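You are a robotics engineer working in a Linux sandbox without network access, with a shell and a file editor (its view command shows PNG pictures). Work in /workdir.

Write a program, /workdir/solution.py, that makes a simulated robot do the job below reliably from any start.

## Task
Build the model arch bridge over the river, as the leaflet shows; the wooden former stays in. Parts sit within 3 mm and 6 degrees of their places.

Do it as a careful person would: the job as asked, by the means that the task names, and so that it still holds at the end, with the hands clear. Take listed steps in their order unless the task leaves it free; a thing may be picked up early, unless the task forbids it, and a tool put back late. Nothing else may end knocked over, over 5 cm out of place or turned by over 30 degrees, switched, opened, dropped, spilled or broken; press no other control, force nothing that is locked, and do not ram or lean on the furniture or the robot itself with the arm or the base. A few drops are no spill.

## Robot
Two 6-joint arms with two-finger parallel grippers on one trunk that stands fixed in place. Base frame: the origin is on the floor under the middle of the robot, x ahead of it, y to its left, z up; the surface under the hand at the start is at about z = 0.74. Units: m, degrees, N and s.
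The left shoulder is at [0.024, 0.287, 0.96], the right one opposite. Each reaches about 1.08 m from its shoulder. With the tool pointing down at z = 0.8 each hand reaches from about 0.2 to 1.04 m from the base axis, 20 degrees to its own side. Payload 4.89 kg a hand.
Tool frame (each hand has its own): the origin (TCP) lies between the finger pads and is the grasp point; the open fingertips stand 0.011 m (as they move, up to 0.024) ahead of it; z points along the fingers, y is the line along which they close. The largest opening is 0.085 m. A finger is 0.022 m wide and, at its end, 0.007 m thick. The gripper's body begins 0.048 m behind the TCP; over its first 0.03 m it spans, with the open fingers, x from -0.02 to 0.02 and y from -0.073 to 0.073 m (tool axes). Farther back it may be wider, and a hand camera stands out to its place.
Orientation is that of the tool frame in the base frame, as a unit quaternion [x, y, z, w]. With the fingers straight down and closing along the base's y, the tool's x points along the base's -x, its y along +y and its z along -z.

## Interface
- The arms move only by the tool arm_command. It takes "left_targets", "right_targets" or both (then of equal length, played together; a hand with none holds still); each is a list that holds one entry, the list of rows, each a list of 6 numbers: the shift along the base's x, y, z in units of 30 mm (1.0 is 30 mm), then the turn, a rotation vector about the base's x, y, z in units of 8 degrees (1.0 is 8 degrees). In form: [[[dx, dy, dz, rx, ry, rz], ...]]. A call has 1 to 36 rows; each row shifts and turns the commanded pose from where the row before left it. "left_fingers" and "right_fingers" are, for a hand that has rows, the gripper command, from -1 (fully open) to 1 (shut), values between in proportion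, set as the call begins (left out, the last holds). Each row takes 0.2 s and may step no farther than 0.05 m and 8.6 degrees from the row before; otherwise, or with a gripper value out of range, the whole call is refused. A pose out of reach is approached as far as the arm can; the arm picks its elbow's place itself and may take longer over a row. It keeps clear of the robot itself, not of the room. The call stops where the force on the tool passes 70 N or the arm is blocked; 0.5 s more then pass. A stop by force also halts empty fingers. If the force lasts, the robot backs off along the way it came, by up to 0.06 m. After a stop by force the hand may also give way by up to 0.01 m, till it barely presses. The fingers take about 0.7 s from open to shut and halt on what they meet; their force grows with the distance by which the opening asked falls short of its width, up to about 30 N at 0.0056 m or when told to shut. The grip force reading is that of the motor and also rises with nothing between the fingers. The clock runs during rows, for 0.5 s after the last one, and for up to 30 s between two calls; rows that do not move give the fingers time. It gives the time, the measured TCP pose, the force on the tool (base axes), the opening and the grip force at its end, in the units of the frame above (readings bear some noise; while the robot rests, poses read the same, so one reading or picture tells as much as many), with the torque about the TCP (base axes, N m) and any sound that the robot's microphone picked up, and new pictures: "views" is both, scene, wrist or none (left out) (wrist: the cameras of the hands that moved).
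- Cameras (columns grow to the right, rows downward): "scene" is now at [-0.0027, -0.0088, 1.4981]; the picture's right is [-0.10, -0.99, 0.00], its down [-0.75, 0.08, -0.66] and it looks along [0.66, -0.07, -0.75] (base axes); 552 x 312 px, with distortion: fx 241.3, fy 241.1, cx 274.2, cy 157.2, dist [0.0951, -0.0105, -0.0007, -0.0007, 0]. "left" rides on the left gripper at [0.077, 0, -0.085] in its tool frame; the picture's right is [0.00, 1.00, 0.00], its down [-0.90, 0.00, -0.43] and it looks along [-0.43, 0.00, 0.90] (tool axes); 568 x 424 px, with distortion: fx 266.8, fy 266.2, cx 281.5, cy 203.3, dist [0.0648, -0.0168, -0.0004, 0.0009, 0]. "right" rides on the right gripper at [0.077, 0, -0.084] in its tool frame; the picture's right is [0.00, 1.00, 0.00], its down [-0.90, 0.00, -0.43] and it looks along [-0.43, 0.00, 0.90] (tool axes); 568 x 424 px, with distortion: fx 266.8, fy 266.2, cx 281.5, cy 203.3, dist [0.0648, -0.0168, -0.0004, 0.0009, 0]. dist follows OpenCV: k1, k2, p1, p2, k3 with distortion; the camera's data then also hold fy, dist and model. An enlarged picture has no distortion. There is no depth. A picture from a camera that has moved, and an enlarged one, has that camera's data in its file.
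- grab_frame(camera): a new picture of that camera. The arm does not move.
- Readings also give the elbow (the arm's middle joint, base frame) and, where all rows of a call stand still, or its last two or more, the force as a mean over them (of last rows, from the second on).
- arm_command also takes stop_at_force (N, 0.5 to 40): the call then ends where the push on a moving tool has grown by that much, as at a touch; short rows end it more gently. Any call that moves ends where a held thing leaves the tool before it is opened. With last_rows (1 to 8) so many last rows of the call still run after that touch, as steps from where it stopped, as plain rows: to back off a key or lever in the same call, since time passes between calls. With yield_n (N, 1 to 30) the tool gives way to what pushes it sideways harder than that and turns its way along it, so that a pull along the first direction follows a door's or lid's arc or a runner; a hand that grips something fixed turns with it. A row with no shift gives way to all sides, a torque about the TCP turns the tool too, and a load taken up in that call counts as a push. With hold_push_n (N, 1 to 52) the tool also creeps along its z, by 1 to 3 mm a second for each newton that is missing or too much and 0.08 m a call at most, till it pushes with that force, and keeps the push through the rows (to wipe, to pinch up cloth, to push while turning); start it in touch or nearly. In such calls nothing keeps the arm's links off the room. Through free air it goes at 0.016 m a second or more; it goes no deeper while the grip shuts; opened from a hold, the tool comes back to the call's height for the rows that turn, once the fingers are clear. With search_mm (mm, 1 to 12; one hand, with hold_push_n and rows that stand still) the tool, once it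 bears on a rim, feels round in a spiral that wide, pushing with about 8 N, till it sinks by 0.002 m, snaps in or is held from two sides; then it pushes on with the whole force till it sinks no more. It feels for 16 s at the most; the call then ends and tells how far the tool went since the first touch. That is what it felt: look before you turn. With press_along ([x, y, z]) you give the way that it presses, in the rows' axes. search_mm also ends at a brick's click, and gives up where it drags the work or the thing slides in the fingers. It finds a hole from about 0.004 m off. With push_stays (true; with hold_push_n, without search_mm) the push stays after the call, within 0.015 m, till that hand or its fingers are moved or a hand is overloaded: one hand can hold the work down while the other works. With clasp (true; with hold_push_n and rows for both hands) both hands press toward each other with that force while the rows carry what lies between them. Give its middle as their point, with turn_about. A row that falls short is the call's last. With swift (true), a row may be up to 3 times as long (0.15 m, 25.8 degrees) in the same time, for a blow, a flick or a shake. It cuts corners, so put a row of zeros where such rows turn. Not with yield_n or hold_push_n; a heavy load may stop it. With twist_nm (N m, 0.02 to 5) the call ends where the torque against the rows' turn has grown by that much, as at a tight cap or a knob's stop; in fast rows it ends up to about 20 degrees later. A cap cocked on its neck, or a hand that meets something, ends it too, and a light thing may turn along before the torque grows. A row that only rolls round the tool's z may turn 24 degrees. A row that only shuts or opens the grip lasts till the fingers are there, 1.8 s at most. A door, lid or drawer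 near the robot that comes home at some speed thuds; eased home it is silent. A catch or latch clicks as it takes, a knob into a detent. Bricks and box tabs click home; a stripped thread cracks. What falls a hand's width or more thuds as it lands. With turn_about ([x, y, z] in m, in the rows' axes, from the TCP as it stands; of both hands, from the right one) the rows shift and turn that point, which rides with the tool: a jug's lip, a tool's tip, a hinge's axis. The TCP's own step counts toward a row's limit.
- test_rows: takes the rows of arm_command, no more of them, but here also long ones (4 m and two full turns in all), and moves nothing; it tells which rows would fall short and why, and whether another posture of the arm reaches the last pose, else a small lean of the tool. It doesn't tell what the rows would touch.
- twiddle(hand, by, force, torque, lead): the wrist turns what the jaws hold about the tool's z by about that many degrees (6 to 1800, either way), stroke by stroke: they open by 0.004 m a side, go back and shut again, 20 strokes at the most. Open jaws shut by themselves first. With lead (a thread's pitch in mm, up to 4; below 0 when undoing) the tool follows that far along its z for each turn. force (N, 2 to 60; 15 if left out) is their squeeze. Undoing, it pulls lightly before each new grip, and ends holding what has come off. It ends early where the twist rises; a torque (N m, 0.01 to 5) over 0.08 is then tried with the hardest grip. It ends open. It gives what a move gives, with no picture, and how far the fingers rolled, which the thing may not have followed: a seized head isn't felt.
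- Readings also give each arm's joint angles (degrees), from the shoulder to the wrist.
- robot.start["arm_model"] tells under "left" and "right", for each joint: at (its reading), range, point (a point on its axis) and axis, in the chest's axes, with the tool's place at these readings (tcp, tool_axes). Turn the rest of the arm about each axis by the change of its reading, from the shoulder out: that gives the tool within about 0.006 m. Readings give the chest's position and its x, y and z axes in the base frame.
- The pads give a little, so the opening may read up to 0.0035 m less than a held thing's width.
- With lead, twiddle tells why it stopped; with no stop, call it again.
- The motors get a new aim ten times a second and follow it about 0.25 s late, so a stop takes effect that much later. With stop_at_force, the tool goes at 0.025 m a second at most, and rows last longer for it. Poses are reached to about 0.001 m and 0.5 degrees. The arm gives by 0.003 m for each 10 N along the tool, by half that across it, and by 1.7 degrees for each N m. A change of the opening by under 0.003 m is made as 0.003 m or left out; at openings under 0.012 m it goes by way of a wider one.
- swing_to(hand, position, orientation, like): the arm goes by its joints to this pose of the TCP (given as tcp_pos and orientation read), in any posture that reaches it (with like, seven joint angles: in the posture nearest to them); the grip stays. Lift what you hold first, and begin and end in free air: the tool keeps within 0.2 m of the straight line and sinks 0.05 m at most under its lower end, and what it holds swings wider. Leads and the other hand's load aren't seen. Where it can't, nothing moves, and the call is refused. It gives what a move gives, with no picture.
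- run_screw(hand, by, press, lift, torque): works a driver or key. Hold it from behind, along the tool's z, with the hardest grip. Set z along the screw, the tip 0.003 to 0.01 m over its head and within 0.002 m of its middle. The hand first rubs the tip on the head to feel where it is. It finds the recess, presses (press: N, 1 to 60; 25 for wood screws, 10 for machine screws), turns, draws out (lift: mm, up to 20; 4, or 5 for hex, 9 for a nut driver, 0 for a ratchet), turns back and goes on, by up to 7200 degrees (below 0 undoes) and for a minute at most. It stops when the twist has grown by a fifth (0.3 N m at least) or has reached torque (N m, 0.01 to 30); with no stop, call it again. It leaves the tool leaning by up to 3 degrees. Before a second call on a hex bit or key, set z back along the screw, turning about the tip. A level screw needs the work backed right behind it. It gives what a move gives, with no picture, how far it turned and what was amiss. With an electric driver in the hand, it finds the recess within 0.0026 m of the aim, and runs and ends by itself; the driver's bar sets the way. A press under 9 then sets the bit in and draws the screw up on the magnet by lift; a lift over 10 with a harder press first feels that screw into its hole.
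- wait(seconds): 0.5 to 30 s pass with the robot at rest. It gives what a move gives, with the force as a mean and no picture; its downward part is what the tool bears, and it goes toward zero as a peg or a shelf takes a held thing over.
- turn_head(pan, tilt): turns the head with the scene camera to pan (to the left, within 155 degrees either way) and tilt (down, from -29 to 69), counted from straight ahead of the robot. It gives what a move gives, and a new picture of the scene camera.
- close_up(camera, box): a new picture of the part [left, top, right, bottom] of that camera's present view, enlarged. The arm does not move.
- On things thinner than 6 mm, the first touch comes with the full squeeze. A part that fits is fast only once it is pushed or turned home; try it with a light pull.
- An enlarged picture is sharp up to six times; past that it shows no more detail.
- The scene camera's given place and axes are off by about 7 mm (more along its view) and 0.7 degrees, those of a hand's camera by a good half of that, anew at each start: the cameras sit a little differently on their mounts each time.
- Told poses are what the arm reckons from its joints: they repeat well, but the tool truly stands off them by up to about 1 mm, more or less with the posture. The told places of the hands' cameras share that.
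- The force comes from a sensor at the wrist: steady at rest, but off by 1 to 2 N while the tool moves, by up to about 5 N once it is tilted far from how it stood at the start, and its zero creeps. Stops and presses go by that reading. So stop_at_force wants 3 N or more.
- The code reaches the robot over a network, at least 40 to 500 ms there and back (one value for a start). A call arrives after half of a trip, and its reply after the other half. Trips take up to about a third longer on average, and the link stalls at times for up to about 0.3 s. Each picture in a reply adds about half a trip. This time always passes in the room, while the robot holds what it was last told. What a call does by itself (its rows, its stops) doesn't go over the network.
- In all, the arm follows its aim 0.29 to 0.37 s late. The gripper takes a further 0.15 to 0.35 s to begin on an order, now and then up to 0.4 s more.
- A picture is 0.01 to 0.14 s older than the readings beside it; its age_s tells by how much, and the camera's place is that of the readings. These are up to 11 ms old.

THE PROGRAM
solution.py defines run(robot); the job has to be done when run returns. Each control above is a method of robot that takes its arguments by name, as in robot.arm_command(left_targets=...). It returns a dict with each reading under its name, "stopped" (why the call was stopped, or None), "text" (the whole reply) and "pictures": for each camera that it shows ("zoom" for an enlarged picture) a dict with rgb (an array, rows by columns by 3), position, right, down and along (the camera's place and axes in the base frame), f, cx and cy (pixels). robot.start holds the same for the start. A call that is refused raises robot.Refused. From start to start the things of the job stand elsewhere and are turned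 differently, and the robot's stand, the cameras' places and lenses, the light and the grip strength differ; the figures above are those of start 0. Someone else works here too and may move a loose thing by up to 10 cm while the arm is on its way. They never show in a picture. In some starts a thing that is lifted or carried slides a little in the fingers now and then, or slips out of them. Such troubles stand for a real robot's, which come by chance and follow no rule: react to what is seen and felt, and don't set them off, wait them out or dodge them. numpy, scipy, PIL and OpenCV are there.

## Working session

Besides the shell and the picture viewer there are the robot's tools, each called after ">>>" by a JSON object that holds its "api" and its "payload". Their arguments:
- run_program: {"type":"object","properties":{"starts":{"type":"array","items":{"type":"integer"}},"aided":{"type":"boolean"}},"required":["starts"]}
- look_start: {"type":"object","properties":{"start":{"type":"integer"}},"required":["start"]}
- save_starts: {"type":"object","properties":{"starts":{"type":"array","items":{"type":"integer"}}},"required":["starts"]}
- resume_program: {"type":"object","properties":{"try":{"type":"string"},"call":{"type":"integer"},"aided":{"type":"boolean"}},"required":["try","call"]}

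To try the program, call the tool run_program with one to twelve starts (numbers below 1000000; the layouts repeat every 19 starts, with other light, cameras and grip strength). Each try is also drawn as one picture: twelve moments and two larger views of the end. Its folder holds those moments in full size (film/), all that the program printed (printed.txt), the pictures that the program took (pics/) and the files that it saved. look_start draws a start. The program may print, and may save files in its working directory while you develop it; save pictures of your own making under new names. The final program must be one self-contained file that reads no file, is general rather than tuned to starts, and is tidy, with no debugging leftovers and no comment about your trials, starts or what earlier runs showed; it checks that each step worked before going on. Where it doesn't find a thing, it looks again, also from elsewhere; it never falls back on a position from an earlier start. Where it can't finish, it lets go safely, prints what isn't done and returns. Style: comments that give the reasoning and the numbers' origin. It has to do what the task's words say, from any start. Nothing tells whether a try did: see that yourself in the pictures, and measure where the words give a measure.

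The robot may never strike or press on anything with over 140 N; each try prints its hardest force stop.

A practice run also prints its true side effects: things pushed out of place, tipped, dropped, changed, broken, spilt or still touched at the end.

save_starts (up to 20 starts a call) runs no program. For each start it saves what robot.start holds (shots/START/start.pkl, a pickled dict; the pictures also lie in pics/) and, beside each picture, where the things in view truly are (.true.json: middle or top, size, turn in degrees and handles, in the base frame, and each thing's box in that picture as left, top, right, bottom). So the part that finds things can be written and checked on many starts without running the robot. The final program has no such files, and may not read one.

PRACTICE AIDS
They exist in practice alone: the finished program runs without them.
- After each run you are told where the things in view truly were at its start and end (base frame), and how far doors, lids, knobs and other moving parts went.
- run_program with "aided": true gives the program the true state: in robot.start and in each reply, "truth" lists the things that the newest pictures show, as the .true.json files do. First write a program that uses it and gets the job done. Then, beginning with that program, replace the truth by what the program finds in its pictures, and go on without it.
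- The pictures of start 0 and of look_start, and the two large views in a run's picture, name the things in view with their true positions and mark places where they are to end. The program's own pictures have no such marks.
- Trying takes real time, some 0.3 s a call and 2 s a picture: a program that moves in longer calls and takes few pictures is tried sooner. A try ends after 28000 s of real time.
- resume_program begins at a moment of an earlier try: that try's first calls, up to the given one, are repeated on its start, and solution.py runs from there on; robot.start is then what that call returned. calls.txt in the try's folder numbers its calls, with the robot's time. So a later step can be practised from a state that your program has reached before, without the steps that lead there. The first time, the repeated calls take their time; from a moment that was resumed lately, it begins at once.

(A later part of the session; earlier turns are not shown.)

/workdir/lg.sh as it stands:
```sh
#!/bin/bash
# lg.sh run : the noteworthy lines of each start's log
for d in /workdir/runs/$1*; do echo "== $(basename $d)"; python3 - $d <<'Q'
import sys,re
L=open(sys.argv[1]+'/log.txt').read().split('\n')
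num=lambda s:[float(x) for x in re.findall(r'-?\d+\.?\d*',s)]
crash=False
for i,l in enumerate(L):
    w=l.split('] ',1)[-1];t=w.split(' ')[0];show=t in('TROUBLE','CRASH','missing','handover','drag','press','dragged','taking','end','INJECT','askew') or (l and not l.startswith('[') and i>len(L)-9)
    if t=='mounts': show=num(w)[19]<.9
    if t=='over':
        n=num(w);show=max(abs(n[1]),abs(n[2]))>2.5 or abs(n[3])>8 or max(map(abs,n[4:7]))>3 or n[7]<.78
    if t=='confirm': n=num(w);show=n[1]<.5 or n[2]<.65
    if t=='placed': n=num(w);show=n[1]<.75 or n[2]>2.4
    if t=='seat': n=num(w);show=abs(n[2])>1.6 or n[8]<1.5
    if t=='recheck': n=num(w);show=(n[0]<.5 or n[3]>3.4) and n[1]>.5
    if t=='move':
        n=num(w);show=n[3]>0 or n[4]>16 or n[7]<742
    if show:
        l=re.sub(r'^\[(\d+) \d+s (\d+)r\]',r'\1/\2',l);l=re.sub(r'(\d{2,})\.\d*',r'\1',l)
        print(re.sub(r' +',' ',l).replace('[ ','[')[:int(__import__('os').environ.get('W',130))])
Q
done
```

```bash
cd /workdir && cat src/p3_search.py
```

```text
# ---------------------------------------------------------- finding things

# A tone is (redness, blueness, brightness) in log units against the mat's grey,
# which takes out each camera's cast. These are the tones of upward faces,
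# followed by the scatter of the first two; both were read off pictures of the kit.
TONES = {
    "bark": (0.25, -0.05, -0.55, 0.20, 0.20), "brick": (0.65, -0.28, -0.20, 0.18, 0.12),
    "cream": (0.13, -0.24, 0.50, 0.05, 0.05), "grass": (-0.14, -0.75, 0.10, 0.07, 0.17),
    "leaf": (-0.40, -1.05, 0.20, 0.11, 0.28), "print": (0.14, -0.15, 0.30, 0.10, 0.10),
    "river": (-0.30, 0.13, -0.10, 0.07, 0.08), "road": (0.10, -0.05, -0.05, 0.05, 0.05),
    "stone": (0.19, -0.23, 0.37, 0.06, 0.06), "tile": (0.60, -0.46, -0.10, 0.10, 0.11),
    "wood": (0.27, -0.44, 0.20, 0.07, 0.10), "white": (0.13, -0.14, 0.48, 0.05, 0.04),
    "mat": (0.00, 0.00, 0.00, 0.04, 0.04), "green mat": (-0.13, -0.24, 0.09, 0.06, 0.06)}
MATERIALS = list(TONES)
GROUND = ("white", "mat", "green mat")


def tones_of(rgb, grey):
    red, green, blue = np.moveaxis(np.log((rgb + 10) / (grey + 10)), -1, 0)
    # Shade is warmer than light; the terms in green cancel that.
    return np.stack([red - 0.87 * green, blue - 1.14 * green, green], -1).astype(np.float32)


def grey_in(view, points):
    """The mat's colour: the bluest of what shows at points that lie mostly on it."""
    pixels = view.project(points[view.sees(points, [])])
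    colours = sample(cv2.blur(view.rgb, (3, 3)), pixels[None])[0]
    blueness = (colours[:, 2] + 10) / (colours[:, 0] + 10)
    return np.median(colours[blueness >= np.median(blueness)], axis=0)


def likelihood(tones, material, shaded):
    """How dense a material's tones are here. Upright faces are darker and vary more."""
    red, blue, bright, *scatter = TONES[material]
    scatter = np.float32(scatter + [0.3 if shaded else 0.2])
    miss = ((tones - np.float32([red, blue, bright - 0.6 * shaded])) / scatter) ** 2
    return (1 + miss.sum(-1) / 7) ** -5 / scatter.prod()


@functools.lru_cache(None)
def outline(shape, sight):
    """The edge samples and coloured spots that show from a direction, well shuffled."""
    sight, shuffle = unit(np.array(sight, float)), np.random.default_rng(0).permutation
    edges = np.flatnonzero(shape.showing(sight))
    spots = np.flatnonzero((shape.normals @ sight > 0.25) & np.array(shape.materials, bool))
    edges = shuffle(edges[~hidden(shape.solids, shape.edges[edges], sight * 1e4)])
    spots = shuffle(spots[~hidden(shape.solids, shape.spots[spots], sight * 1e4)])
    return edges, spots, np.array([MATERIALS.index(shape.materials[spot]) for spot in spots], int)


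def leading(scores, places, count):
    """The best tries, only a few from each 24 mm cell, so that one clear thing can't crowd out the rest."""
    order = np.argsort(-scores)
    cells = (places[order, :2] // 24) @ (1000, 1)
    by_cell = np.argsort(cells, kind="stable")
    rank = np.empty(len(order), int)
    rank[by_cell] = np.arange(len(order)) - np.searchsorted(cells[by_cell], cells[by_cell])
    return order[rank < count // 20][:count]


def distinct(things, count):
    """The first things that lie over 10 mm apart."""
    chosen = []
    for thing in things:
        if all(apart(thing, other) > 10 for other in chosen):
            chosen.append(thing)
        if len(chosen) == count:
            break
    return chosen


class Finder:
    """Searches one picture for things, round about a point."""

    PIXELS_PER_MM = 0.8  # enough for the smallest part; smooths the bricks' pattern away

    def __init__(self, view, grey, about):
        self.view = view
        self.grey = grey  #dev
        factor = min(1.0, self.PIXELS_PER_MM / view.scale(about))
        rgb = cv2.resize(view.rgb, None, fx=factor, fy=factor, interpolation=cv2.INTER_AREA)
        self.small = View(rgb, view.camera, view.f * factor, (view.centre + 0.5) * factor - 0.5)
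        smooth = cv2.GaussianBlur(rgb, (0, 0), 1.0)
        tones = tones_of(smooth, grey)
        # A material's share of a pixel, against bare ground and an even spread of other tones.
        ground = sum(likelihood(tones, name, False) for name in GROUND) / 5
        self.shares = np.stack([
            1 / (1 + (12 + ground * (name not in GROUND)) / likelihood(tones, name, shaded))
            for name in MATERIALS for shaded in (False, True)], -1)
        # Steps of colour, sorted into 8 directions and widened for each grid of the search.
        dx, dy = (cv2.Sobel(np.log(smooth + 25), cv2.CV_32F, *order) / 8 for order in ((1, 0), (0, 1)))
        twice = np.arctan2(2 * (dx * dy).sum(-1), (dx * dx - dy * dy).sum(-1))
        strength = np.sqrt((dx * dx + dy * dy).sum(-1))
        ridge = strength > 0.75 * cv2.dilate(strength, np.ones((3, 3)))
        strength = ridge * ((strength - 0.01) / 0.03).clip(0, 1)
        steps = np.stack([strength * (-np.cos(twice - k * np.pi / 4)).clip(0) ** 3 for k in range(8)], -1)
        self.steps = {grid: cv2.dilate(steps, np.ones((size, size)))
                      for grid, size in ((8, 7), (4, 5), (2, 3), (1, 1))}
        for maps in (self.shares, *self.steps.values()):
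            maps[[0, -1]] = maps[:, [0, -1]] = 0.2  # what lies outside the picture

    def _look_up(self, maps, pixels, layers):
        column, row = (np.rint(pixels[..., k]).clip(0, maps.shape[1 - k] - 1).astype(np.int32) for k in (0, 1))
        return maps[row, column, layers]

    def rate(self, shape, poses, grid, count):
        """For each pose, how well edges and colours match, both from 0 to 1."""
        local = (inv(self.view.camera) @ poses).astype(np.float32)
        sights = -np.einsum("nij,ni->nj", local[:, :3, :3], local[:, :3, 3]) - shape.middle
        sights = np.rint(4 * unit(sights)).astype(int)
        keys = sights @ (100, 10, 1)
        ratings = np.zeros((len(poses), 2))
        for key in np.unique(keys):
            group = np.flatnonzero(keys == key)
            edges, spots, materials = (part[:count] for part in outline(shape, tuple(sights[group[0]])))
            if not len(spots):
                continue
            points = np.vstack([shape.edges[edges], shape.edges[edges] + shape.ways[edges], shape.spots[spots]])
            placed = points.astype(np.float32) @ local[group, :3, :3].transpose(0, 2, 1) + local[group, None, :3, 3]
            here, ahead, flat = np.split(self.small.pixels(placed), [len(edges), 2 * len(edges)], axis=1)
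            way = np.rint(np.arctan2(*np.moveaxis(ahead - here, -1, 0)[::-1]) * 8 / np.pi).astype(np.int32) % 8
            shaded = poses[group, 2, :3] @ shape.normals[spots].T < 0.6
            ratings[group, 0] = self._look_up(self.steps[grid], here, way).mean(1)
            ratings[group, 1] = self._look_up(self.shares, flat, 2 * materials + shaded).mean(1)
        return ratings

    def candidates(self, shape, rest, places, count):
        """The best distinct poses of a thing that lies as `rest` over places on an 8 mm grid."""
        arm = norm(apply(rest, shape.corners)[:, :2], axis=1).max()
        upright = rest[2, 2] > 0.99
        span = (2 * np.pi / shape.alike if shape.alike else 0) if upright else 2 * np.pi
        yaws = np.arange(0, span, 8 / arm) if span else np.zeros(1)
        tries = np.c_[np.repeat(places, len(yaws), axis=0), np.tile(yaws, len(places))]
        around = np.array([(x, y, 0, yaw / arm) for x in (-1, 1) for y in (-1, 1)
                           for yaw in ((-1, 1) if span else (0,))])
        for grid, samples, keep in ((8, 20, 1200), (4, 50, 300), (2, 100, 2400)):
            poses = np.tile(np.eye(4, dtype=np.float32), (len(tries), 1, 1))
            poses[:, 0, 0] = poses[:, 1, 1] = np.cos(tries[:, 3])
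            poses[:, 1, 0], poses[:, 0, 1] = np.sin(tries[:, 3]), -np.sin(tries[:, 3])
            poses[:, :3, 3] = tries[:, :3]
            poses = poses @ rest.astype(np.float32)
            scores = self.rate(shape, poses, grid, samples).prod(1)
            order = leading(scores, tries, keep)
            best = [Thing(shape, poses[k].astype(float), scores[k]) for k in order]
            tries = (tries[order, None] + around * grid / 4).reshape(-1, 4)
        return distinct(best, count)

    def judged(self, thing, others):
        """How well the picture bears a thing out, and how much of the thing it can show."""
        shape, view = thing.shape, self.view
        sight = tuple(np.rint(8 * unit(apply(inv(thing.pose), view.eye) - shape.middle)))
        _, spots, materials = (part[:300] for part in outline(shape, sight))
        found = find_edges(view, thing, others, 2)
        if not found or not len(spots):
            return 0.0, 0.0
        miss = ((view.project(apply(thing.pose, found.points)) - found.pixels) * found.across).sum(1)
        agree = found.found & (np.abs(miss) < max(0.8 * found.scale, 1))
        points = apply(thing.pose, shape.spots[spots])
        shaded = shape.normals[spots] @ thing.pose[2, :3] < 0.6
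        shares = self._look_up(self.shares, self.small.project(points), 2 * materials + shaded)
        seen = view.sees(points, others)
        return agree.mean() * np.sqrt(shares[seen].sum() / max(seen.sum(), 1)), seen.mean()


# True things score 0.65 to 0.95, or less if half hidden. Chance likenesses reach 0.4
# among upright poses, and 0.58 among all those in which a thing can fall.
LIKELY, CONVINCING = 0.45, 0.6


def refitted(finders, thing, others):
    """Each picture's own fit of a thing, since the cameras disagree by a mm or two."""
    return [fitted([finder.view], thing, others, np.multiply(ON_TABLE, 0.4), reaches=(3, 2, 1))
            for finder in finders]


def verdict(finders, copies, others):
    """How well the pictures bear out their fits of a thing, and how many whole views of it they add up to."""
    scores, seen = np.array([finder.judged(copy, others) for finder, copy in zip(finders, copies)]).T
    return scores @ seen / max(seen.sum(), 1e-3), seen.sum()


def right_way_up(finders, thing, known):
    """The deck and the parapets have the same outline when upturned; their marks tell them apart."""
    if thing.shape not in (DECK, PARAPET):
        return thing

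    def evidence(way):
        edges = sum(way.shape.showing(apply(inv(way.pose), finder.view.eye)).sum() for finder in finders)
        return (verdict(finders, refitted(finders, way, known), known)[0] - 0.4) * edges

    middle = thing.shape.middle
    return max(thing, Thing(thing.shape, thing.pose @ shift(*middle) @ turn(X * 180) @ shift(*-middle)), key=evidence)


def slid_out(finders, wedge, others):
    """A covered wedge where the pictures show it. It can move only across the bridge."""
    def evidence(thing):
        score, shown = verdict(finders, refitted(finders, thing, others), others)
        return (score - 0.5) * shown

    views = [finder.view for finder in finders]
    places = [wedge.pose @ shift(y=y) for y in (-5, 5, -10, 10, -15, 15)]
    best = max((fitted(views, Thing(wedge.shape, place), others, (1, 2.5, 0.5, 0.5, 0.5, 4), place)
                for place in places), key=evidence)
    return best if evidence(best) > evidence(wedge) + 0.1 and apart(best, wedge) > 5 else wedge


def has_room(thing, known):
    """Whether a thing could be there beside the known ones. The models lack their holes, up to 9.5 mm deep."""
    return not any(overlap(thing, other, 10) or outside(other.shape.solids, apply(inv(other.pose), thing.middle)) < 0
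                   for other in known)


def propped(thing, known, table):
    """Whether a thing's middle lies over what it touches, give or take the errors of seeing."""
    cloud = thing.cloud
    gaps = [outside(other.shape.solids, apply(inv(other.pose), cloud)) for other in known
            if norm(other.middle - thing.middle) < other.shape.radius + thing.shape.radius + 6]
    touching = cloud[np.min([cloud[:, 2] - table, *gaps], axis=0) < 6]
    return ((touching - thing.middle) @ circle(0, 0, 0, 1, 8).T).max(0, initial=-9).min() > -8


def flat_offers(finders, shape, number, places, known, fallen):
    """What each picture takes for things of a shape that lie flat on the table."""
    offers = []
    for finder in finders:
        shown = places[finder.view.contains(finder.view.project(places))]
        for rest in (rests(shape) if fallen else [np.eye(4)]) if len(shown) else ():
            for thing in finder.candidates(shape, rest, shown, 2 * number + 3):
                if not any(overlap(thing, other) for other in known):
                    thing = fitted([finder.view], thing, known, ON_TABLE, reaches=(5, 3, 2, 1))
                    if finder.judged(thing, known)[0] > 0.3 and all(apart(thing, other) > 4 for other in offers):
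                        offers.append(thing)
    return offers


def drops(shape, places, known, count, random):
    """Random poses in which a shape, let down over the places, first touches one of the known things."""
    corner, cloud = places.min(0)[:2] - 250, np.vstack([thing.cloud for thing in known])
    heights = np.full((500, 500), places[0, 2], np.float32)

    def cells(points):
        return tuple(np.moveaxis(((points[..., :2] - corner) / 4).astype(np.int32).clip(0, 499), -1, 0))

    np.maximum.at(heights, cells(cloud), cloud[:, 2])
    heights = cv2.morphologyEx(heights, cv2.MORPH_CLOSE, np.ones((3, 3)))
    places = places[KDTree(cloud[:, :2]).query(places[:, :2])[0] < shape.radius]
    if not len(places):
        return np.empty((0, 4, 4))
    # Most lie nearly as they would on a level top.
    leans = unit(random.normal(size=(count, 3)) * (1, 1, 0)) * random.uniform(size=(count, 1)) ** 2
    turns = (Rotation.from_rotvec(leans) * Rotation.from_rotvec(random.uniform(0, 2 * np.pi, (count, 1)) * Z)
             * Rotation.from_matrix(random.choice(rests(shape), count)[:, :3, :3]))
    poses = np.tile(np.eye(4, dtype=np.float32), (count, 1, 1))
    poses[:, :3, :3] = turns.as_matrix()
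    poses[:, :3, 3] = random.choice(places, count) + random.uniform(-4, 4, (count, 3)) - turns.apply(shape.middle)
    hull = random.permutation(shape.cloud)[:50].astype(np.float32)
    hull = hull @ poses[:, :3, :3].transpose(0, 2, 1) + poses[:, None, :3, 3]
    poses[:, 2, 3] += (heights[cells(hull)] - hull[..., 2]).max(1)
    return poses


def askew_offers(finders, shape, places, known):
    """What the pictures together take for a thing on or against others: random drops, bettered step by step."""
    random = np.random.default_rng(0)
    poses = drops(shape, places, known, 150000, random)
    if not len(poses):
        return []
    for grid, samples, change in ((8, 20, 5), (8, 30, 4), (4, 40, 3), (4, 50, 2), (2, 70, 1.5), (2, 100, 1)):
        scores = sum(finder.rate(shape, poses, grid, samples).prod(1) for finder in finders)
        middles = poses[:, :3, :3] @ shape.middle + poses[:, :3, 3]
        order = leading(scores, middles, 1000)
        best = [Thing(shape, poses[k].astype(float), scores[k]) for k in order]
        order = np.repeat(order, 15)
        # A slim thing can roll far about its length before that shows.
        arms = [norm(np.cross(shape.corners - shape.middle, axis), axis=1).max() for axis in (X, Y, Z)]
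        changes = random.normal(0, change, (len(order), 6)) * (np.arange(len(order)) % 15 > 0)[:, None]
        poses = poses[order]
        poses[:, :3, :3] = poses[:, :3, :3] @ Rotation.from_rotvec(changes[:, 3:] / arms).as_matrix()
        poses[:, :3, 3] = middles[order] + changes[:, :3] - poses[:, :3, :3] @ shape.middle
    possible = (thing for thing in best if has_room(thing, known) and propped(thing, known, places[0, 2]))
    return [fitted([finder.view for finder in finders], thing, known, (3, 3, 3, 6, 6, 6), reaches=(5, 3, 2, 1))
            for thing in distinct(possible, 12)]


def search(finders, wanted, places, known, least=LIKELY, fallen=False):
    """Find up to wanted[shape] things of each shape over the places, clear of the known things.

    All pictures judge each offer. The finders come sharpest first.
    """
    offers, found = [], []
    for shape, number in wanted.items():
        offers += flat_offers(finders, shape, number, places, known, fallen)
        if fallen and len(finders) > 1:
            offers += askew_offers(finders, shape, places, known)
    offers = [right_way_up(finders, thing, known) if fallen else thing for thing in offers if has_room(thing, known)]
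    copies = {thing: refitted(finders, thing, known) for thing in offers}

    def judge(thing):
        score, shown = verdict(finders, copies[thing], known + found)
        thing.score = score * np.sqrt(min(shown, 1))  # a glimpse proves less than a whole view

    for thing in offers:
        judge(thing)
    while offers:
        # Big things go first: a corner of one can pass for a small thing, but not the other way.
        best = max(offers, key=lambda thing: (thing.score - 0.35) * np.sqrt(thing.shape.radius))
        offers.remove(best)
        if best.score > least and sum(thing.shape is best.shape for thing in found) < wanted[best.shape]:
            found.append(best)
            offers = [thing for thing in offers if not overlap(thing, best)]
            for thing in offers:
                if norm(thing.middle - best.middle) < best.shape.radius + 150:
                    judge(thing)
    return found


def grid(frame, xs, ys, step=8):
    """Points on a frame's floor."""
    return apply(frame, block(np.arange(xs[0], xs[1] + 1, step), np.arange(ys[0], ys[1] + 1, step), [0]))


WORKPLACE = (-420, 380), (-250, 340)  # round the base: from the rack to the table's end, and up to the leaflet
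KIT = {ABUTMENT: 2, FORMER: 1, SEGMENT: 4, KEYSTONE: 1, SPANDREL: 2, DECK: 1, PARAPET: 2, TREE: 2}
```

```bash
cd /workdir && W=170 ./lg.sh 022_start41; W=170 ./lg.sh 022_start46
```

```text
== 022_start41
139/353 confirm #40 0.40 0.94 [-0.28 -0.36 -0.5 ]
229/530 INJECT deck [790 5.92 870] 16 36
231/533 TROUBLE the deck is no longer in the fingers
247/578 missing #69 deck 0.88 [798 -1. 793]; [0]
247/579 recheck keystone True 0.16 0.58 0.49 12 12 True
247/580 recheck arch segment True 0.85 1.53 0.95 13 12 True
247/580 recheck arch segment True 0.45 0.87 0.00 0.00 0.00 True
247/590 missing #70 []
251/608 missing #71 keystone 0.82 [501 -14 753]; [1]
251/610 move deck right [798 -1.32 792] 0 22 to [504 140 739] [-0.27 0.1 -0.96] [0.12 0.07 -0.99] 69 69
282/674 recheck spandrel False 0.82 3.00 0.88 4.69 1.47 False
282/675 recheck arch segment True 0.71 2.09 0.60 16 16 True
282/676 move spandrel right [703 88 814] 0 8.24 to [444 -139 739] [0. -0. -1.] [-0. -0. -1.] 57 57
295/708 seat [0.13 0.09 0.03 -0.05 -0.04 0.1 ] [-0.1 -0.1 0.8]
316/742 move spandrel right [705 -47 814] 0 10 to [564 -139 739] [0. 0. -1.] [-0. -0. -1.] 57 57
323/758 INJECT spandrel [668 -71 835] 6 17
325/762 TROUBLE the spandrel is no longer in the fingers
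343/796 recheck keystone False 0.17 2.34 0.23 5.09 4.43 False
343/797 recheck arch segment False 0.11 3.00 0.36 8.08 7.29 False
343/830 missing #90 spandrel 0.79 [530 -8. 759]; arch segm 0.76 [615 69 748]; keystone 0.64 [917 78 780]; [2, 0, 1]
359/878 move arch segment right [691 47 811] 0 18 to [704 -2.54 804] [0.02 0.21 -0.98] [0. -0.21 -0.98] 57 57
409/1021 move keystone right [916 78 779] 1 35 to [669 -207 762] [0.57 0.12 -0.82] [0.57 0.33 -0.76] 26 31
417/1050 TROUBLE the fingers didn't shut on the keystone's width
434/1093 missing #111 keystone 0.65 [978 189 844]; [5]
434/1099 TROUBLE no keystone can be brought to its seat
448/1140 missing #115 keystone 0.64 [919 78 782]; [5]
448/1171 move keystone right [918 77 781] 5 37 to [660 -207 762] [0.56 0.1 -0.82] [0.59 -0.34 -0.74] 31 31
456/1195 TROUBLE the fingers didn't shut on the keystone's width
471/1229 missing #120 keystone 0.61 [970 160 849]; [4]
471/1232 TROUBLE no keystone can be brought to its seat
485/1268 missing #124 keystone 0.65 [922 79 778]; [1]
485/1303 move keystone right [921 78 777] 1 61 to [660 -191 762] [0.51 0.22 -0.84] [-0.54 -0.31 -0.79] 23 31
487/1323 TROUBLE the keystone lies a little elsewhere
487/1337 move keystone right [916 79 777] 1 48 to [655 -199 762] [0.52 0.3 -0.8 ] [0. -0.52 -0.86] 26 31
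494/1353 TROUBLE the fingers didn't shut on the keystone's width
509/1390 missing #130 keystone 0.58 [973 184 853]; [5]
509/1391 TROUBLE no keystone can be brought to its seat
523/1427 missing #134 keystone 0.61 [916 76 785]; [1]
523/1436 move keystone left [916 76 785] 1 34 to [556 -144 762] [0.54 0.1 -0.84] [0.32 -0.55 -0.78] 31 31
531/1456 TROUBLE the fingers didn't shut on the keystone's width
547/1491 missing #139 keystone 0.58 [923 162 770]; [1]
547/1495 TROUBLE no keystone can be brought to its seat
561/1532 missing #143 keystone 0.60 [694 108 799]; [5]
561/1571 drag keystone left [693 108 836] [0. 0. -1.] [-38 22 0. ]
563/1589 confirm #144 0.31 0.55 [-4.4 2.41 -2.85]
563/1589 TROUBLE the keystone isn't where it was thought to be
579/1620 missing #148 keystone 0.54 [707 -58 799]; [0]
579/1623 move keystone right [706 -58 798] 0 12 to [564 -139 739] [-0.03 0. -1. ] [0.1 0. -1. ] 60 60
581/1632 confirm #149 0.44 0.49 [1.58 -6.42 0.88]
581/1632 TROUBLE the keystone isn't where it was thought to be
582/1635 end 7
== 022_start46
51/175 move tree right [815 -12 791] 0 6.41 to [475 -100 740] [0. -0. -1.] [-0. 0. -1.] 43 43
61/202 seat [-0.06 -0.52 0.9 0.35 0.19 -0.11] [-0.5 0.3 -0.1]
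122/297 TROUBLE the former is no longer in the fingers
138/349 missing #36 former 0.85 [887 255 770]; [0]
144/368 INJECT former [856 223 854] 7 17
146/371 TROUBLE the former is no longer in the fingers
160/406 missing #41 former 0.78 [894 151 768]; [4]
160/408 move former left [894 151 767 ] 4 39 to [488 196 783] [0. -0.56 -0.83] [-0.77 -0.33 -0.55] 73 73
176/450 move former right [474 222 788] 5 14 to [755 120 750] [0.2 -0.35 -0.91] [-0. 0.83 -0.56] 46 46
184/467 TROUBLE the former is no longer in the fingers
203/524 missing #50 former 0.84 [490 192 770]; [0]
312/723 TROUBLE the spandrel is no longer in the fingers
333/772 missing #85 spandrel 0.78 [780 -109 763]; [0]
439/1022 TROUBLE the tree is no longer in the fingers
456/1067 missing #120 []
460/1075 missing #121 []
465/1088 missing #122 []
471/1109 missing #123 []
477/1130 missing #124 []
484/1154 missing #125 []
491/1174 missing #126 []
497/1190 missing #127 []
502/1199 missing #128 []
507/1212 missing #129 []
513/1228 missing #130 []
519/1248 missing #131 []
526/1268 missing #132 []
533/1286 missing #133 []
539/1307 missing #134 []
539/1307 TROUBLE no tree is to be seen
554/1343 missing #138 []
558/1350 missing #139 []
563/1364 missing #140 []
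569/1385 missing #141 []
575/1402 missing #142 []
582/1419 missing #143 []
589/1437 missing #144 []
595/1455 missing #145 []
600/1464 missing #146 []
605/1476 missing #147 []
611/1497 missing #148 []
617/1516 missing #149 []
624/1535 missing #150 []
631/1557 missing #151 []
637/1577 missing #152 []
637/1577 TROUBLE no tree is to be seen
652/1612 missing #156 []
656/1619 missing #157 []
661/1631 missing #158 []
667/1648 missing #159 []
673/1665 missing #160 []
680/1682 missing #161 []
687/1700 missing #162 []
693/1718 missing #163 []
693/1731 missing #164 []
698/1748 missing #165 []
703/1760 missing #166 []
709/1778 missing #167 []
715/1796 missing #168 []
722/1814 missing #169 []
729/1834 missing #170 []
735/1853 missing #171 []
740/1865 missing #172 []
745/1879 missing #173 []
751/1900 missing #174 []
757/1919 missing #175 []
764/1939 missing #176 []
771/1958 missing #177 []
777/1978 missing #178 []
777/1978 TROUBLE no tree is to be seen
792/2016 missing #182 []
796/2025 missing #183 []
803/2041 missing #184 []
809/2062 missing #185 tree 0.49 [803 52 792]; [0]
809/2267 drag tree left [803 50 868] [0.22 -0.13 -0.97] [44 4.99 0. ]
817/2303 press [-0.2 0.1 0.1] [-0.1 0.02 -2.82 0.04 -0.11 0.2 ]
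818/2306 dragged [-0.7 -0.2 0.1] [44 4.12 -2.82 -0.07 -0.08 0.19]
820/2307 confirm #187 0.10 0.26 [-3.54 0.43 1.06]
820/2307 TROUBLE the tree isn't where it was thought to be
835/2343 missing #191 []
839/2351 missing #192 []
846/2367 missing #193 tree 0.48 [818 75 789]; [0]
846/2386 move tree left [817 74 789] 0 29 to [555 79 740] [-0.29 -0.29 -0.91] [-0.15 0.15 -0.98] 38 43
848/2407 confirm #194 0.11 0.26 [-3.23 -0.54 8.21]
848/2407 TROUBLE the tree isn't where it was thought to be
862/2440 missing #198 []
866/2449 missing #199 []
871/2464 missing #200 tree 0.47 [804 70 778]; [0]
871/2646 drag tree left [813 75 852] [0. 0. -1.] [7.15 29 0. ]
873/2667 confirm #201 0.08 0.25 [-4.18 -1.39 1.97]
873/2667 TROUBLE the tree isn't where it was thought to be
887/2697 missing #205 []
891/2707 missing #206 []
896/2722 missing #207 []
902/2744 missing #208 []
908/2766 missing #209 []
915/2787 missing #210 []
922/2808 missing #211 []
928/2827 missing #212 []
928/2841 missing #213 []
933/2859 missing #214 []
939/2873 missing #215 []
945/2892 missing #216 tree 0.46 [803 53 802]; [0]
945/3030 drag tree left [800 49 876] [0. 0. -1.] [44 2.48 0. ]
948/3059 confirm #217 0.04 0.33 [-8.2 2.64 -0.92]
948/3059 TROUBLE the tree isn't where it was thought to be
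962/3096 missing #221 []
966/3107 missing #222 []
971/3122 missing #223 tree 0.58 [811 70 778]; [0]
971/3211 drag tree left [816 79 851] [0. 0. -1.] [19 2.46 0. ]
973/3232 confirm #224 0.07 0.17 [-3.81 0.28 -18]
973/3232 TROUBLE the tree isn't where it was thought to be
987/3266 missing #228 []
991/3276 missing #229 []
996/3292 missing #230 tree 0.48 [804 69 800]; [0]
996/3369 drag tree left [811 76 873] [0. 0. -1.] [3.47 19 0. ]
998/3392 confirm #231 0.08 0.26 [-2.7 1.64 -10]
998/3392 TROUBLE the tree isn't where it was thought to be
1012/3424 missing #235 []
1016/3433 missing #236 []
1021/3448 missing #237 tree 0.48 [819 74 788]; [0]
1021/3462 move tree left [818 73 788] 0 26 to [555 79 740] [-0.3 -0.3 -0.91] [0.25 0.07 -0.97] 43 43
1023/3481 confirm #238 0.22 0.48 [-6.81 -3.04 -2.67]
1023/3481 TROUBLE the tree isn't where it was thought to be
1024/3486 end 14
```

```bash
cd /workdir && cat tt.py; python3 tt.py 022_start46 tree 415 460; sed -n '425,442p' runs/022_start46/calls.txt | cut -c1-260; grep -n "^\[4[23][0-9] " runs/022_start46/log.txt | cut -c1-200
```

```text
# tt.py run name a b : truth trace
from tr import *
last=None
for c,k,t in truths('runs/'+sys.argv[1]):
    if int(sys.argv[3])<=c<=int(sys.argv[4]):
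        s=[(tuple(int(round(v*1000)) for v in x['centre']),x['tilt']) for x in t if sys.argv[2] in x['name']]
        if s!=last and s: print(c,*s)
        last=s
415 ((475, -101, 791), 0) ((523, 41, 791), 0)
423 ((475, -101, 791), 0) ((811, 28, 817), 0)
426 ((475, -101, 791), 0) ((810, 28, 810), 1)
427 ((475, -101, 791), 0) ((810, 28, 795), 1)
429 ((475, -101, 791), 0) ((809, 27, 795), 1)
430 ((475, -101, 791), 0) ((810, 29, 795), 1)
439 ((475, -101, 915), 0) ((810, 29, 795), 1)
440 ((402, 579, 1061), 17) ((810, 29, 795), 1)
447 ((170, 827, 15), 88) ((810, 29, 795), 1)
425 1125.0 s close_up
426 1127.1 s arm_command
427 1132.7 s arm_command
428 1133.7 s arm_command
429 1135.4 s arm_command
430 1137.4 s arm_command
431 1139.0 s arm_command
432 1139.1 s close_up
433 1139.4 s close_up
434 1148.6 s arm_command
435 1148.8 s close_up
436 1150.3 s arm_command
437 1154.7 s arm_command
438 1156.8 s arm_command
439 1158.8 s arm_command
440 1166.4 s arm_command
441 1172.2 s arm_command
442 1172.4 s close_up
272:[422 1118s 982r] shut 29.20 29.80 [0.  0.5 0.4] [ 0.48  0.19 -0.51 -0.15  0.45  0.07]
273:[425 1124s 989r] guides [-0.37 -0.05 -0.08  0.12 -0.21  0.38  1.6 ] 0.81
274:[425 1124s 989r] over #112 [ 0.92  0.25  0.18 -0.1   1.13 -0.18] 0.93
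275:[425 1124s 989r] overhead #113
276:[427 1133s 996r] seat [ 0.4   0.04 -1.29  0.25 -0.22 -0.1 ] [-0.3 -0.6  2.9]
277:[433 1139s 1002r] guides [-0.26 -0.14 -0.58  0.2  -0.2   0.44  1.69] 0.81
278:[433 1139s 1002r] placed #114 0.95 1.39 [-0.49  0.48 -0.32] [-0.4  -0.64  1.17]
279:[433 1139s 1002r] placedhead #115
280:[433 1139s 1010r] move tree left [ 475.72 -100.81  791.01] 0 1.45 to [809.39 212.12 744.  ] [ 0.28  0.08 -0.96] [-0.29 -0.   -0.96] 43.80 43.80
281:[435 1149s 1015r] confirm #116 0.90 1.00 [-0.65  0.1  -2.04]
282:[438 1157s 1020r] shut 29.20 29.80 [-0.5  0.9  0.9] [ 0.35 -0.01 -0.35 -0.31 -0.33 -0.18]
283:[439 1159s 1022r] stopped left stopped in row 5 (left hand): the held thing left the tool; the comman [ 0.1  1.  -0.1] [ 471.66 -101.47  934.81] 29.20
284:[439 1159s 1022r] TROUBLE the tree is no longer in the fingers
```

```bash
cd /workdir && cat src/p5_robot.py
```

```text
# --------------------------------------------------------------- the robot

class Trouble(Exception):
    """A step didn't work. The message says what was seen or felt, `site` where things may have moved."""

    def __init__(self, message, site=None):
        super().__init__(message)
        self.site = site


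def camera_pose(picture):
    axes = Rotation.from_matrix(np.c_[picture["right"], picture["down"], picture["along"]])
    return pose(1000 * np.asarray(picture["position"]), axes.as_matrix())


class Camera:
    """Takes enlarged pictures, which are sharper than plain ones and free of distortion."""

    def __init__(self, robot, name):
        self.robot, self.name, self.plain = robot, name, robot.start["pictures"][name]
        self.mount = np.eye(4)  # from the told pose to the true one
        self.grey = None

    def told(self, picture=None):
        return camera_pose(self.plain)

    def look(self, points, detail=0.0, screens=()):
        """A view of the points, from as many pictures as `detail` pixels per mm take."""
        local = apply(inv(self.told() @ self.mount), points)
        flat = (local[:, :2] / local[:, 2:].clip(20)).clip(-1.3, 1.3)
        squared = (flat ** 2).sum(1, keepdims=True)
        k1, k2 = self.plain["dist"][:2]
        pixels = flat * (1 + k1 * squared + k2 * squared ** 2) * self.plain["f"] + (self.plain["cx"], self.plain["cy"])
        size = np.array(self.plain["rgb"].shape[1::-1])
        low, high = np.clip([pixels.min(0), pixels.max(0)], 0, size - 1)
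        counts = np.ceil((high - low) / size * detail * local[:, 2].mean() / self.plain["f"]).clip(1)
        half = np.maximum((high - low) / counts / 2 + 3, size / 12)  # six times is the most that helps
        views = []
        for tile in np.ndindex(*counts.astype(int)):
            middle = low + (np.add(tile, 0.5)) * (high - low) / counts
            box = np.clip([middle - half, middle + half], 0, size - 1).round().astype(int)
            picture = self.robot.close_up(camera=self.name, box=box.ravel().tolist())["pictures"]["zoom"]
            views.append(View(picture["rgb"], self.told(picture) @ self.mount, picture["f"],
                              (picture["cx"], picture["cy"]), screens))
        return stitched(views)


class Head(Camera):
    def face(self, pan, tilt):
        self.plain = self.robot.turn_head(pan=pan, tilt=tilt)["pictures"]["scene"]


class Hand(Camera):
    """One arm with its gripper and its camera."""

    def __init__(self, robot, name, side):
        super().__init__(robot, name)
        self.side, self.reply = side, robot.start
        self.offset = np.zeros(3)  # of the true tool from the told one
        self.aim = self.tool  # rows add up on the commanded pose, so it is tracked here
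        self.held = None       # a thing, with its pose in the tool's frame
        self.width = 0.0       # the opening at which the fingers shut on it
        self.empty = 0.0       # the opening under which it is gone
        self.came_from = None  # the last corner of the hand's last way
        self.home = pose((400, 580 * side, 1080), np.diag([-1.0, 1, -1]))  # out of the head's view

    @property
    def tool(self):
        return pose(1000 * np.array(self.reply[self.name + "_tcp_pos"]) + self.offset,
                    Rotation.from_quat(self.reply[self.name + "_orientation"]).as_matrix())

    @property
    def opening(self):
        return 1000 * self.reply[self.name + "_opening"]

    @property
    def force(self):
        return np.array(self.reply[self.name + "_wrist_force"])

    @property
    def parked(self):
        return norm(self.tool[:3, 3] - self.home[:3, 3]) < 20

    @property
    def load(self):
        """The held thing, with its pose in the room."""
        return Thing(self.held.shape, self.tool @ self.held.pose)

    @property
    def screens(self):
        """Hand and arm, as they hide things from other cameras."""
        return [(gripper(self.opening).solids, self.tool), (Posture(self.side, self.tool).solids, np.eye(4))]

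    def told(self, picture=None):
        # A picture's axes are told more finely than the tool's, but its place fits the TCP worse.
        lens = self.tool @ LENS
        return pose(lens[:3, 3], camera_pose(picture)[:3, :3]) if picture else lens

    def look(self, points, detail=0.0):
        fingers_and_palm = gripper(self.opening).solids[:5]
        return super().look(points, detail, [(fingers_and_palm, self.tool)])

    def play(self, poses, **options):
        """Pass through the poses, one each 0.2 s. Returns why the arm stopped early, or None."""
        rows = []
        for start, end in zip([self.aim] + poses, poses):
            row = difference(start, end) / (30, 30, 30, 8, 8, 8)
            parts = int(max(norm(row[:3]), norm(row[3:])) / 1.05) + 1  # a row may turn 8.6 degrees
            rows += [(row / parts).tolist()] * parts
        for first in range(0, len(rows), 36):
            try:
                self.reply = self.robot.arm_command(**{self.name + "_targets": [rows[first:first + 36]]}, **options)
            except self.robot.Refused as refusal:
                raise Trouble(f"the {self.name} arm refused: {refusal}") from refusal
            self.aim, stopped = self.tool, self.reply["stopped"]
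            if stopped:  #dev
                note("stopped", self.name, stopped[:70], self.force, self.tool[:3, 3], self.opening)  #dev
            if self.held and (self.opening < self.empty or "left the tool" in (stopped or "")):
                lost, self.held = self.load, None
                raise Trouble(f"the {lost.shape.name} is no longer in the fingers", lost.middle)
            if stopped:
                return stopped
        self.aim = poses[-1]
        return None

    def move(self, *corners, tolerance=3, **options):
        """Go through free air along straight lines, easing round the corners."""
        poses = []
        for start, end in zip((self.aim, *corners), corners):
            line = between(self.side, start, end, 15, 3.5)
            poses += line[:1] + line[2:-1:2] + line[-1:] * 2
        end = corners[-1]
        stopped = self.play(poses, **options)
        if not stopped and norm(difference(end, self.tool)) > 2:
            stopped = self.play([end] * 5)  # a stretched arm is slow to arrive
        if not stopped and norm(difference(end, self.tool)) > 2:
            self.aim = self.tool
            stopped = self.play([end] * 5)
        miss = difference(end, self.tool)
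        if stopped or norm(miss) > tolerance:
            self.aim = self.tool
            raise Trouble(stopped or f"the {self.name} arm fell short by {miss.round(1)}", self.tool[:3, 3])
        # Half of what is left counts as a lasting offset of the commanded pose.
        self.aim = shift(*miss[:3] / 2) @ pose(end[:3, 3], turn(miss[3:] / 2)[:3, :3] @ end[:3, :3])

    def feel(self, target, step, force):
        """Go straight to a pose in short rows, up to a push of `force` N."""
        return self.play(between(self.side, self.aim, target, step, 1), stop_at_force=force)

    def fingers(self, opening):
        """The option that asks for an opening; the command runs from 85.2 mm down to 0."""
        return {self.name + "_fingers": float(np.clip(1 - opening / 42.6, -1, 1))}

    def open_to(self, opening):
        self.held = None
        self.play([self.aim] * 4, **self.fingers(opening))

    def grip(self, shape, grasp, tool):
        """Shut on a thing for which the hand should be at `tool`. False if the width is wrong."""
        # A hard squeeze shoots a round thing away like a pip if it slips; 2 mm still give over 20 N.
        asked = 0 if shape.alike else grasp.width - 2
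        self.open_to(asked)
        self.empty = max(asked + 0.7, grasp.width - 4)
        note("shut", self.opening, grasp.width, self.force, difference(tool, self.tool))  #dev
        if self.empty < self.opening < grasp.width + 4:
            # The pads centre the thing between them; along them it keeps the arm's miss.
            miss = (inv(self.tool) @ tool)[:3, 3] * (1, 0, 1)
            self.held, self.width = Thing(shape, shift(*miss) @ grasp.grip), self.opening
        return self.held is not None

    def viewpoint(self, target, distance, sight, heading):
        """The tool pose whose camera sees a target along `sight`, with the fingers toward `heading`."""
        ahead = turn(Z * heading)[:3, 0]
        right = unit(np.cross(sight, ahead)) * -1
        # 6 degrees above the picture's middle, the target stays clear of the fingers.
        camera = pose(target - distance * sight, np.c_[right, np.cross(sight, right), sight]) @ turn(X * -6)
        return camera @ inv(LENS)
```

```bash
cd /workdir && grep -h -B1 "held thing left" runs/0{1[5-9],2}*/log.txt | grep -v "^--" | sed 's/stopped in row/row/; s/(left hand): the held thing left the tool; the comman//; s/(right hand): the held thing left the tool; the comma//' | cut -c1-150 | paste - - | awk '{$1=$1};1' | sed 's/\[[^]]*\] \[[^]]*\] \[\([0-9]* [0-9]*s\)/ | [\1/' | cut -c1-200 | head -70
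```

```text
[109 321s 289r] shut 43.20 43.20  | [110 323s 290r] stopped right row 5 [-0.9 0.5 -1. ] [745.61 36.84 874.38] 20.00
[340 960s 985r] shut 29.20 29.80  | [341 963s 988r] stopped right row 10 (right hand): the held thing left the tool; the comm [-0.6 0. -0.2] [ 744.51 -137.66 956.58] 0.00
[85 261s 228r] shut 31.80 32  | [86 263s 231r] stopped left row 8 [0.6 0.4 0.3] [850.41 265.97 904.47] 0.00
[133 380s 336r] TROUBLE the former is no longer in the fingers [134 381s 337r] stopped left row 4 [ 0.1 -0.3 0.8] [805.85 -30.19 878.36] 0.00
[134 381s 337r] TROUBLE row 4 ded pose is now the measured one [157 546s 461r] shut 43.20 43.20 [-0.7 0.3 0. ] [-0.3 0.24 -0.41 -0.03 0.01 0.12]
[158 549s 464r] stopped left row 11 (left hand): the held thing left the tool; the comma [-1. -0.3 0.1] [650.46 -9.72 874.72] 0.00 [229 602s 565r] shut 31.80 32 [0.1 0.2 0.6] [-0.31 0.09 0.51 0.15 -0.
[230 604s 567r] stopped right row 6 [-0.4 0.6 0.5] [837.72 -21.32 880.97] 0.00 [226 634s 611r] shut 43.00 43.40 [ 0.8 -0.3 0.2] [ 0.14 0.03 0.34 0.04 -0.25 0.01]
[227 636s 613r] stopped right row 5 [ 0.5 -0.3 -0.3] [ 809.67 -193.25 860.97] 31.80 [266 745s 725r] shut 55.30 55 [1.9 0.6 0.7] [ 0.47 0.42 0.29 0.16 0.19 -0.14]
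[267 748s 729r] stopped right row 10 (right hand): the held thing left the tool; the comm [ 2. 0.5 -0.1] [834.17 -43.25 891.17] 0.00 [65 246s 254r] shut 60.40 60.40 [ 0.1 -0.8 0. ] [ 0.88 -0.04 0.51 -
[66 248s 256r] stopped right row 6 [ 0.5 0.1 -0.5] [631.56 277.6 840.19] 34.00 [55 213s 172r] shut 43.60 43.60 [-0.5 -0.1 0.3] [ 0.02 -0.22 0.58 -0.04 0.25 -0.2 ]
[56 217s 175r] stopped left row 13 (left hand): the held thing left the tool; the comma [-0.9 -0.7 0.2] [641.72 -36.25 845.59] 0.00 [241 761s 576r] shut 43.20 43.40 [-1. -0.5 0.1] [-0.16 -0.43 0.64 0.
[242 763s 578r] stopped left row 6 [-1.3 -0.5 0.4] [687.82 325.25 841.89] 0.00 [92 260s 244r] shut 31.90 32 [-0.7 0.4 0.9] [ 0.88 -0.25 -0.14 0.25 -0.03 -0.38]
[93 262s 246r] stopped left row 7 [-0.6 0. 0.9] [666.68 183.89 884.77] 0.00 [460 1248s 1176r] shut 29.70 29.80 [-0.3 0.5 1.4] [ 0.1 -0.72 -0.53 -0.16 0.02 0.05]
[461 1250s 1178r] stopped left row 6 [-1.1 -0.1 0.8] [605.68 139.79 953.17] 0.00 [190 556s 523r] shut 43.50 43.40 [-0.4 0.7 0. ] [ 0.21 -0.28 0.64 -0.32 0.34 -0.06]
[191 559s 526r] stopped right row 10 (right hand): the held thing left the tool; the comm [-0.6 0.9 -0.7] [ 678.33 -203.05 859.36] 8.40 [229 674s 640r] shut 36.50 36.50 [1.4 0.9 0.4] [ 0.25 0.19 -0.56
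[230 676s 642r] stopped right row 5 [ 1.3 1. -0.7] [ 713.43 -218.15 848.66] 0.00 [403 1227s 1140r] shut 29.30 29.80 [-0.6 1. 1. ] [-0.43 0.14 0.37 0.15 -0.07 0.06]
[404 1234s 1146r] stopped right row 29 (right hand): the held thing left the tool; the comm [-0.3 1.3 0.1] [ 758.83 -122.55 884.86] 0.00 [428 1313s 1205r] shut 29.60 29.80 [0.4 0.6 0.4] [ 0.55 0.26 0.
[429 1316s 1208r] stopped right row 13 (right hand): the held thing left the tool; the comm [0.8 1.2 0.6] [ 669.53 -244.45 805.76] 0.00 [194 554s 535r] shut 43.20 43.20 [0.7 0.1 0.5] [-0.82 -0.26 -0.1
[195 558s 538r] stopped left row 19 (left hand): the held thing left the tool; the comma [0.2 0.2 0.5] [663.33 146.6 890.14] 32.00 [184 517s 471r] shut 18.00 17.80 [ 0.1 -1.2 0.6] [ 0.13 0.11 0.46 -0.
[185 523s 476r] stopped left row 27 (left hand): the held thing left the tool; the comma [ 0.1 -0.1 0. ] [ 576.18 -176.65 835.1 ] 0.00 [276 735s 673r] shut 54.90 55 [ 0.6 -0.2 0.2] [-0.35 -0.15 -0.42 
[277 743s 680r] stopped left row 32 (left hand): the held thing left the tool; the comma [-0.4 -1. 0.3] [731.38 73.05 887.9 ] 2.70 [494 1328s 1328r] shut 8.40 8.50 [-0.2 -0.7 0.7] [-0.74 0.07 0.58 -0.
[495 1329s 1330r] stopped right row 4 [-0.4 -0.4 -0.3] [ 772.52 -243.25 864.6 ] 0.00 [579 1611s 1599r] shut 29.70 29.80 [ 1.1 -3.5 2.8] [ 0.4 0.75 -0.47 0.32 -0.14 0.33]
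[581 1624s 1610r] stopped left row 17 (left hand): the held thing left the tool; the comma [-0.3 -2.3 1.5] [689.68 331.55 832. ] 27.30 [121 342s 294r] shut 32.00 32 [-0.2 0.1 0.6] [ 0.54 0.11 1. -0.25
[122 344s 297r] stopped left row 9 [-0.3 0.2 -0.2] [857.86 260.93 885.71] 0.00 [183 535s 466r] shut 32.00 32 [ 0.7 -0.4 0.1] [-1.02 0.12 1.05 -0.04 0.16 -0.03]
[184 536s 467r] stopped right row 5 [ 1.2 -0.6 0.4] [466.64 239.97 867.89] 0.00 [311 844s 722r] shut 43.20 43.40 [-0.2 0.8 0.4] [ 0.26 0.06 0.27 0.08 0.08 -0.01]
[312 846s 723r] stopped left row 5 [-0.1 0. -0.2] [761.76 -99.07 841.11] 0.00 [438 1157s 1020r] shut 29.20 29.80 [-0.5 0.9 0.9] [ 0.35 -0.01 -0.35 -0.31 -0.33 -0.18]
[439 1159s 1022r] stopped left row 5 [ 0.1 1. -0.1] [ 471.66 -101.47 934.81] 29.20 [144 480s 401r] shut 43.20 43.60 [0.1 0. 0. ] [-0.76 -0.15 0.77 -0.11 -0.03 0.02]
[145 483s 404r] stopped right row 8 [-0.4 -0.6 -0.2] [ 521.4 -167.24 906.55] 11.20 [272 701s 612r] confirm #80 0.83 0.97 [-0.11 0.18 1.63]
[275 709s 617r] stopped right row 4 [ 0.3 -0.2 0.1] [ 867.14 -257.68 812.21] 29.30 [290 746s 649r] confirm #85 0.80 0.96 [ 0.29 -0.27 3.14]
[293 755s 654r] stopped right row 4 [ 0.3 -0.1 0.4] [ 864.34 -182.78 811.61] 30.40 [293 755s 654r] shut 30.40 29.80 [ 0.3 -0.1 0.4] [-0.52 -0.74 -0.21 -0.1 0.05 -0.07]
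[294 757s 655r] stopped right row 5 [ 0.5 -0.5 -0.3] [ 864.34 -182.68 897.01] 28.10
```

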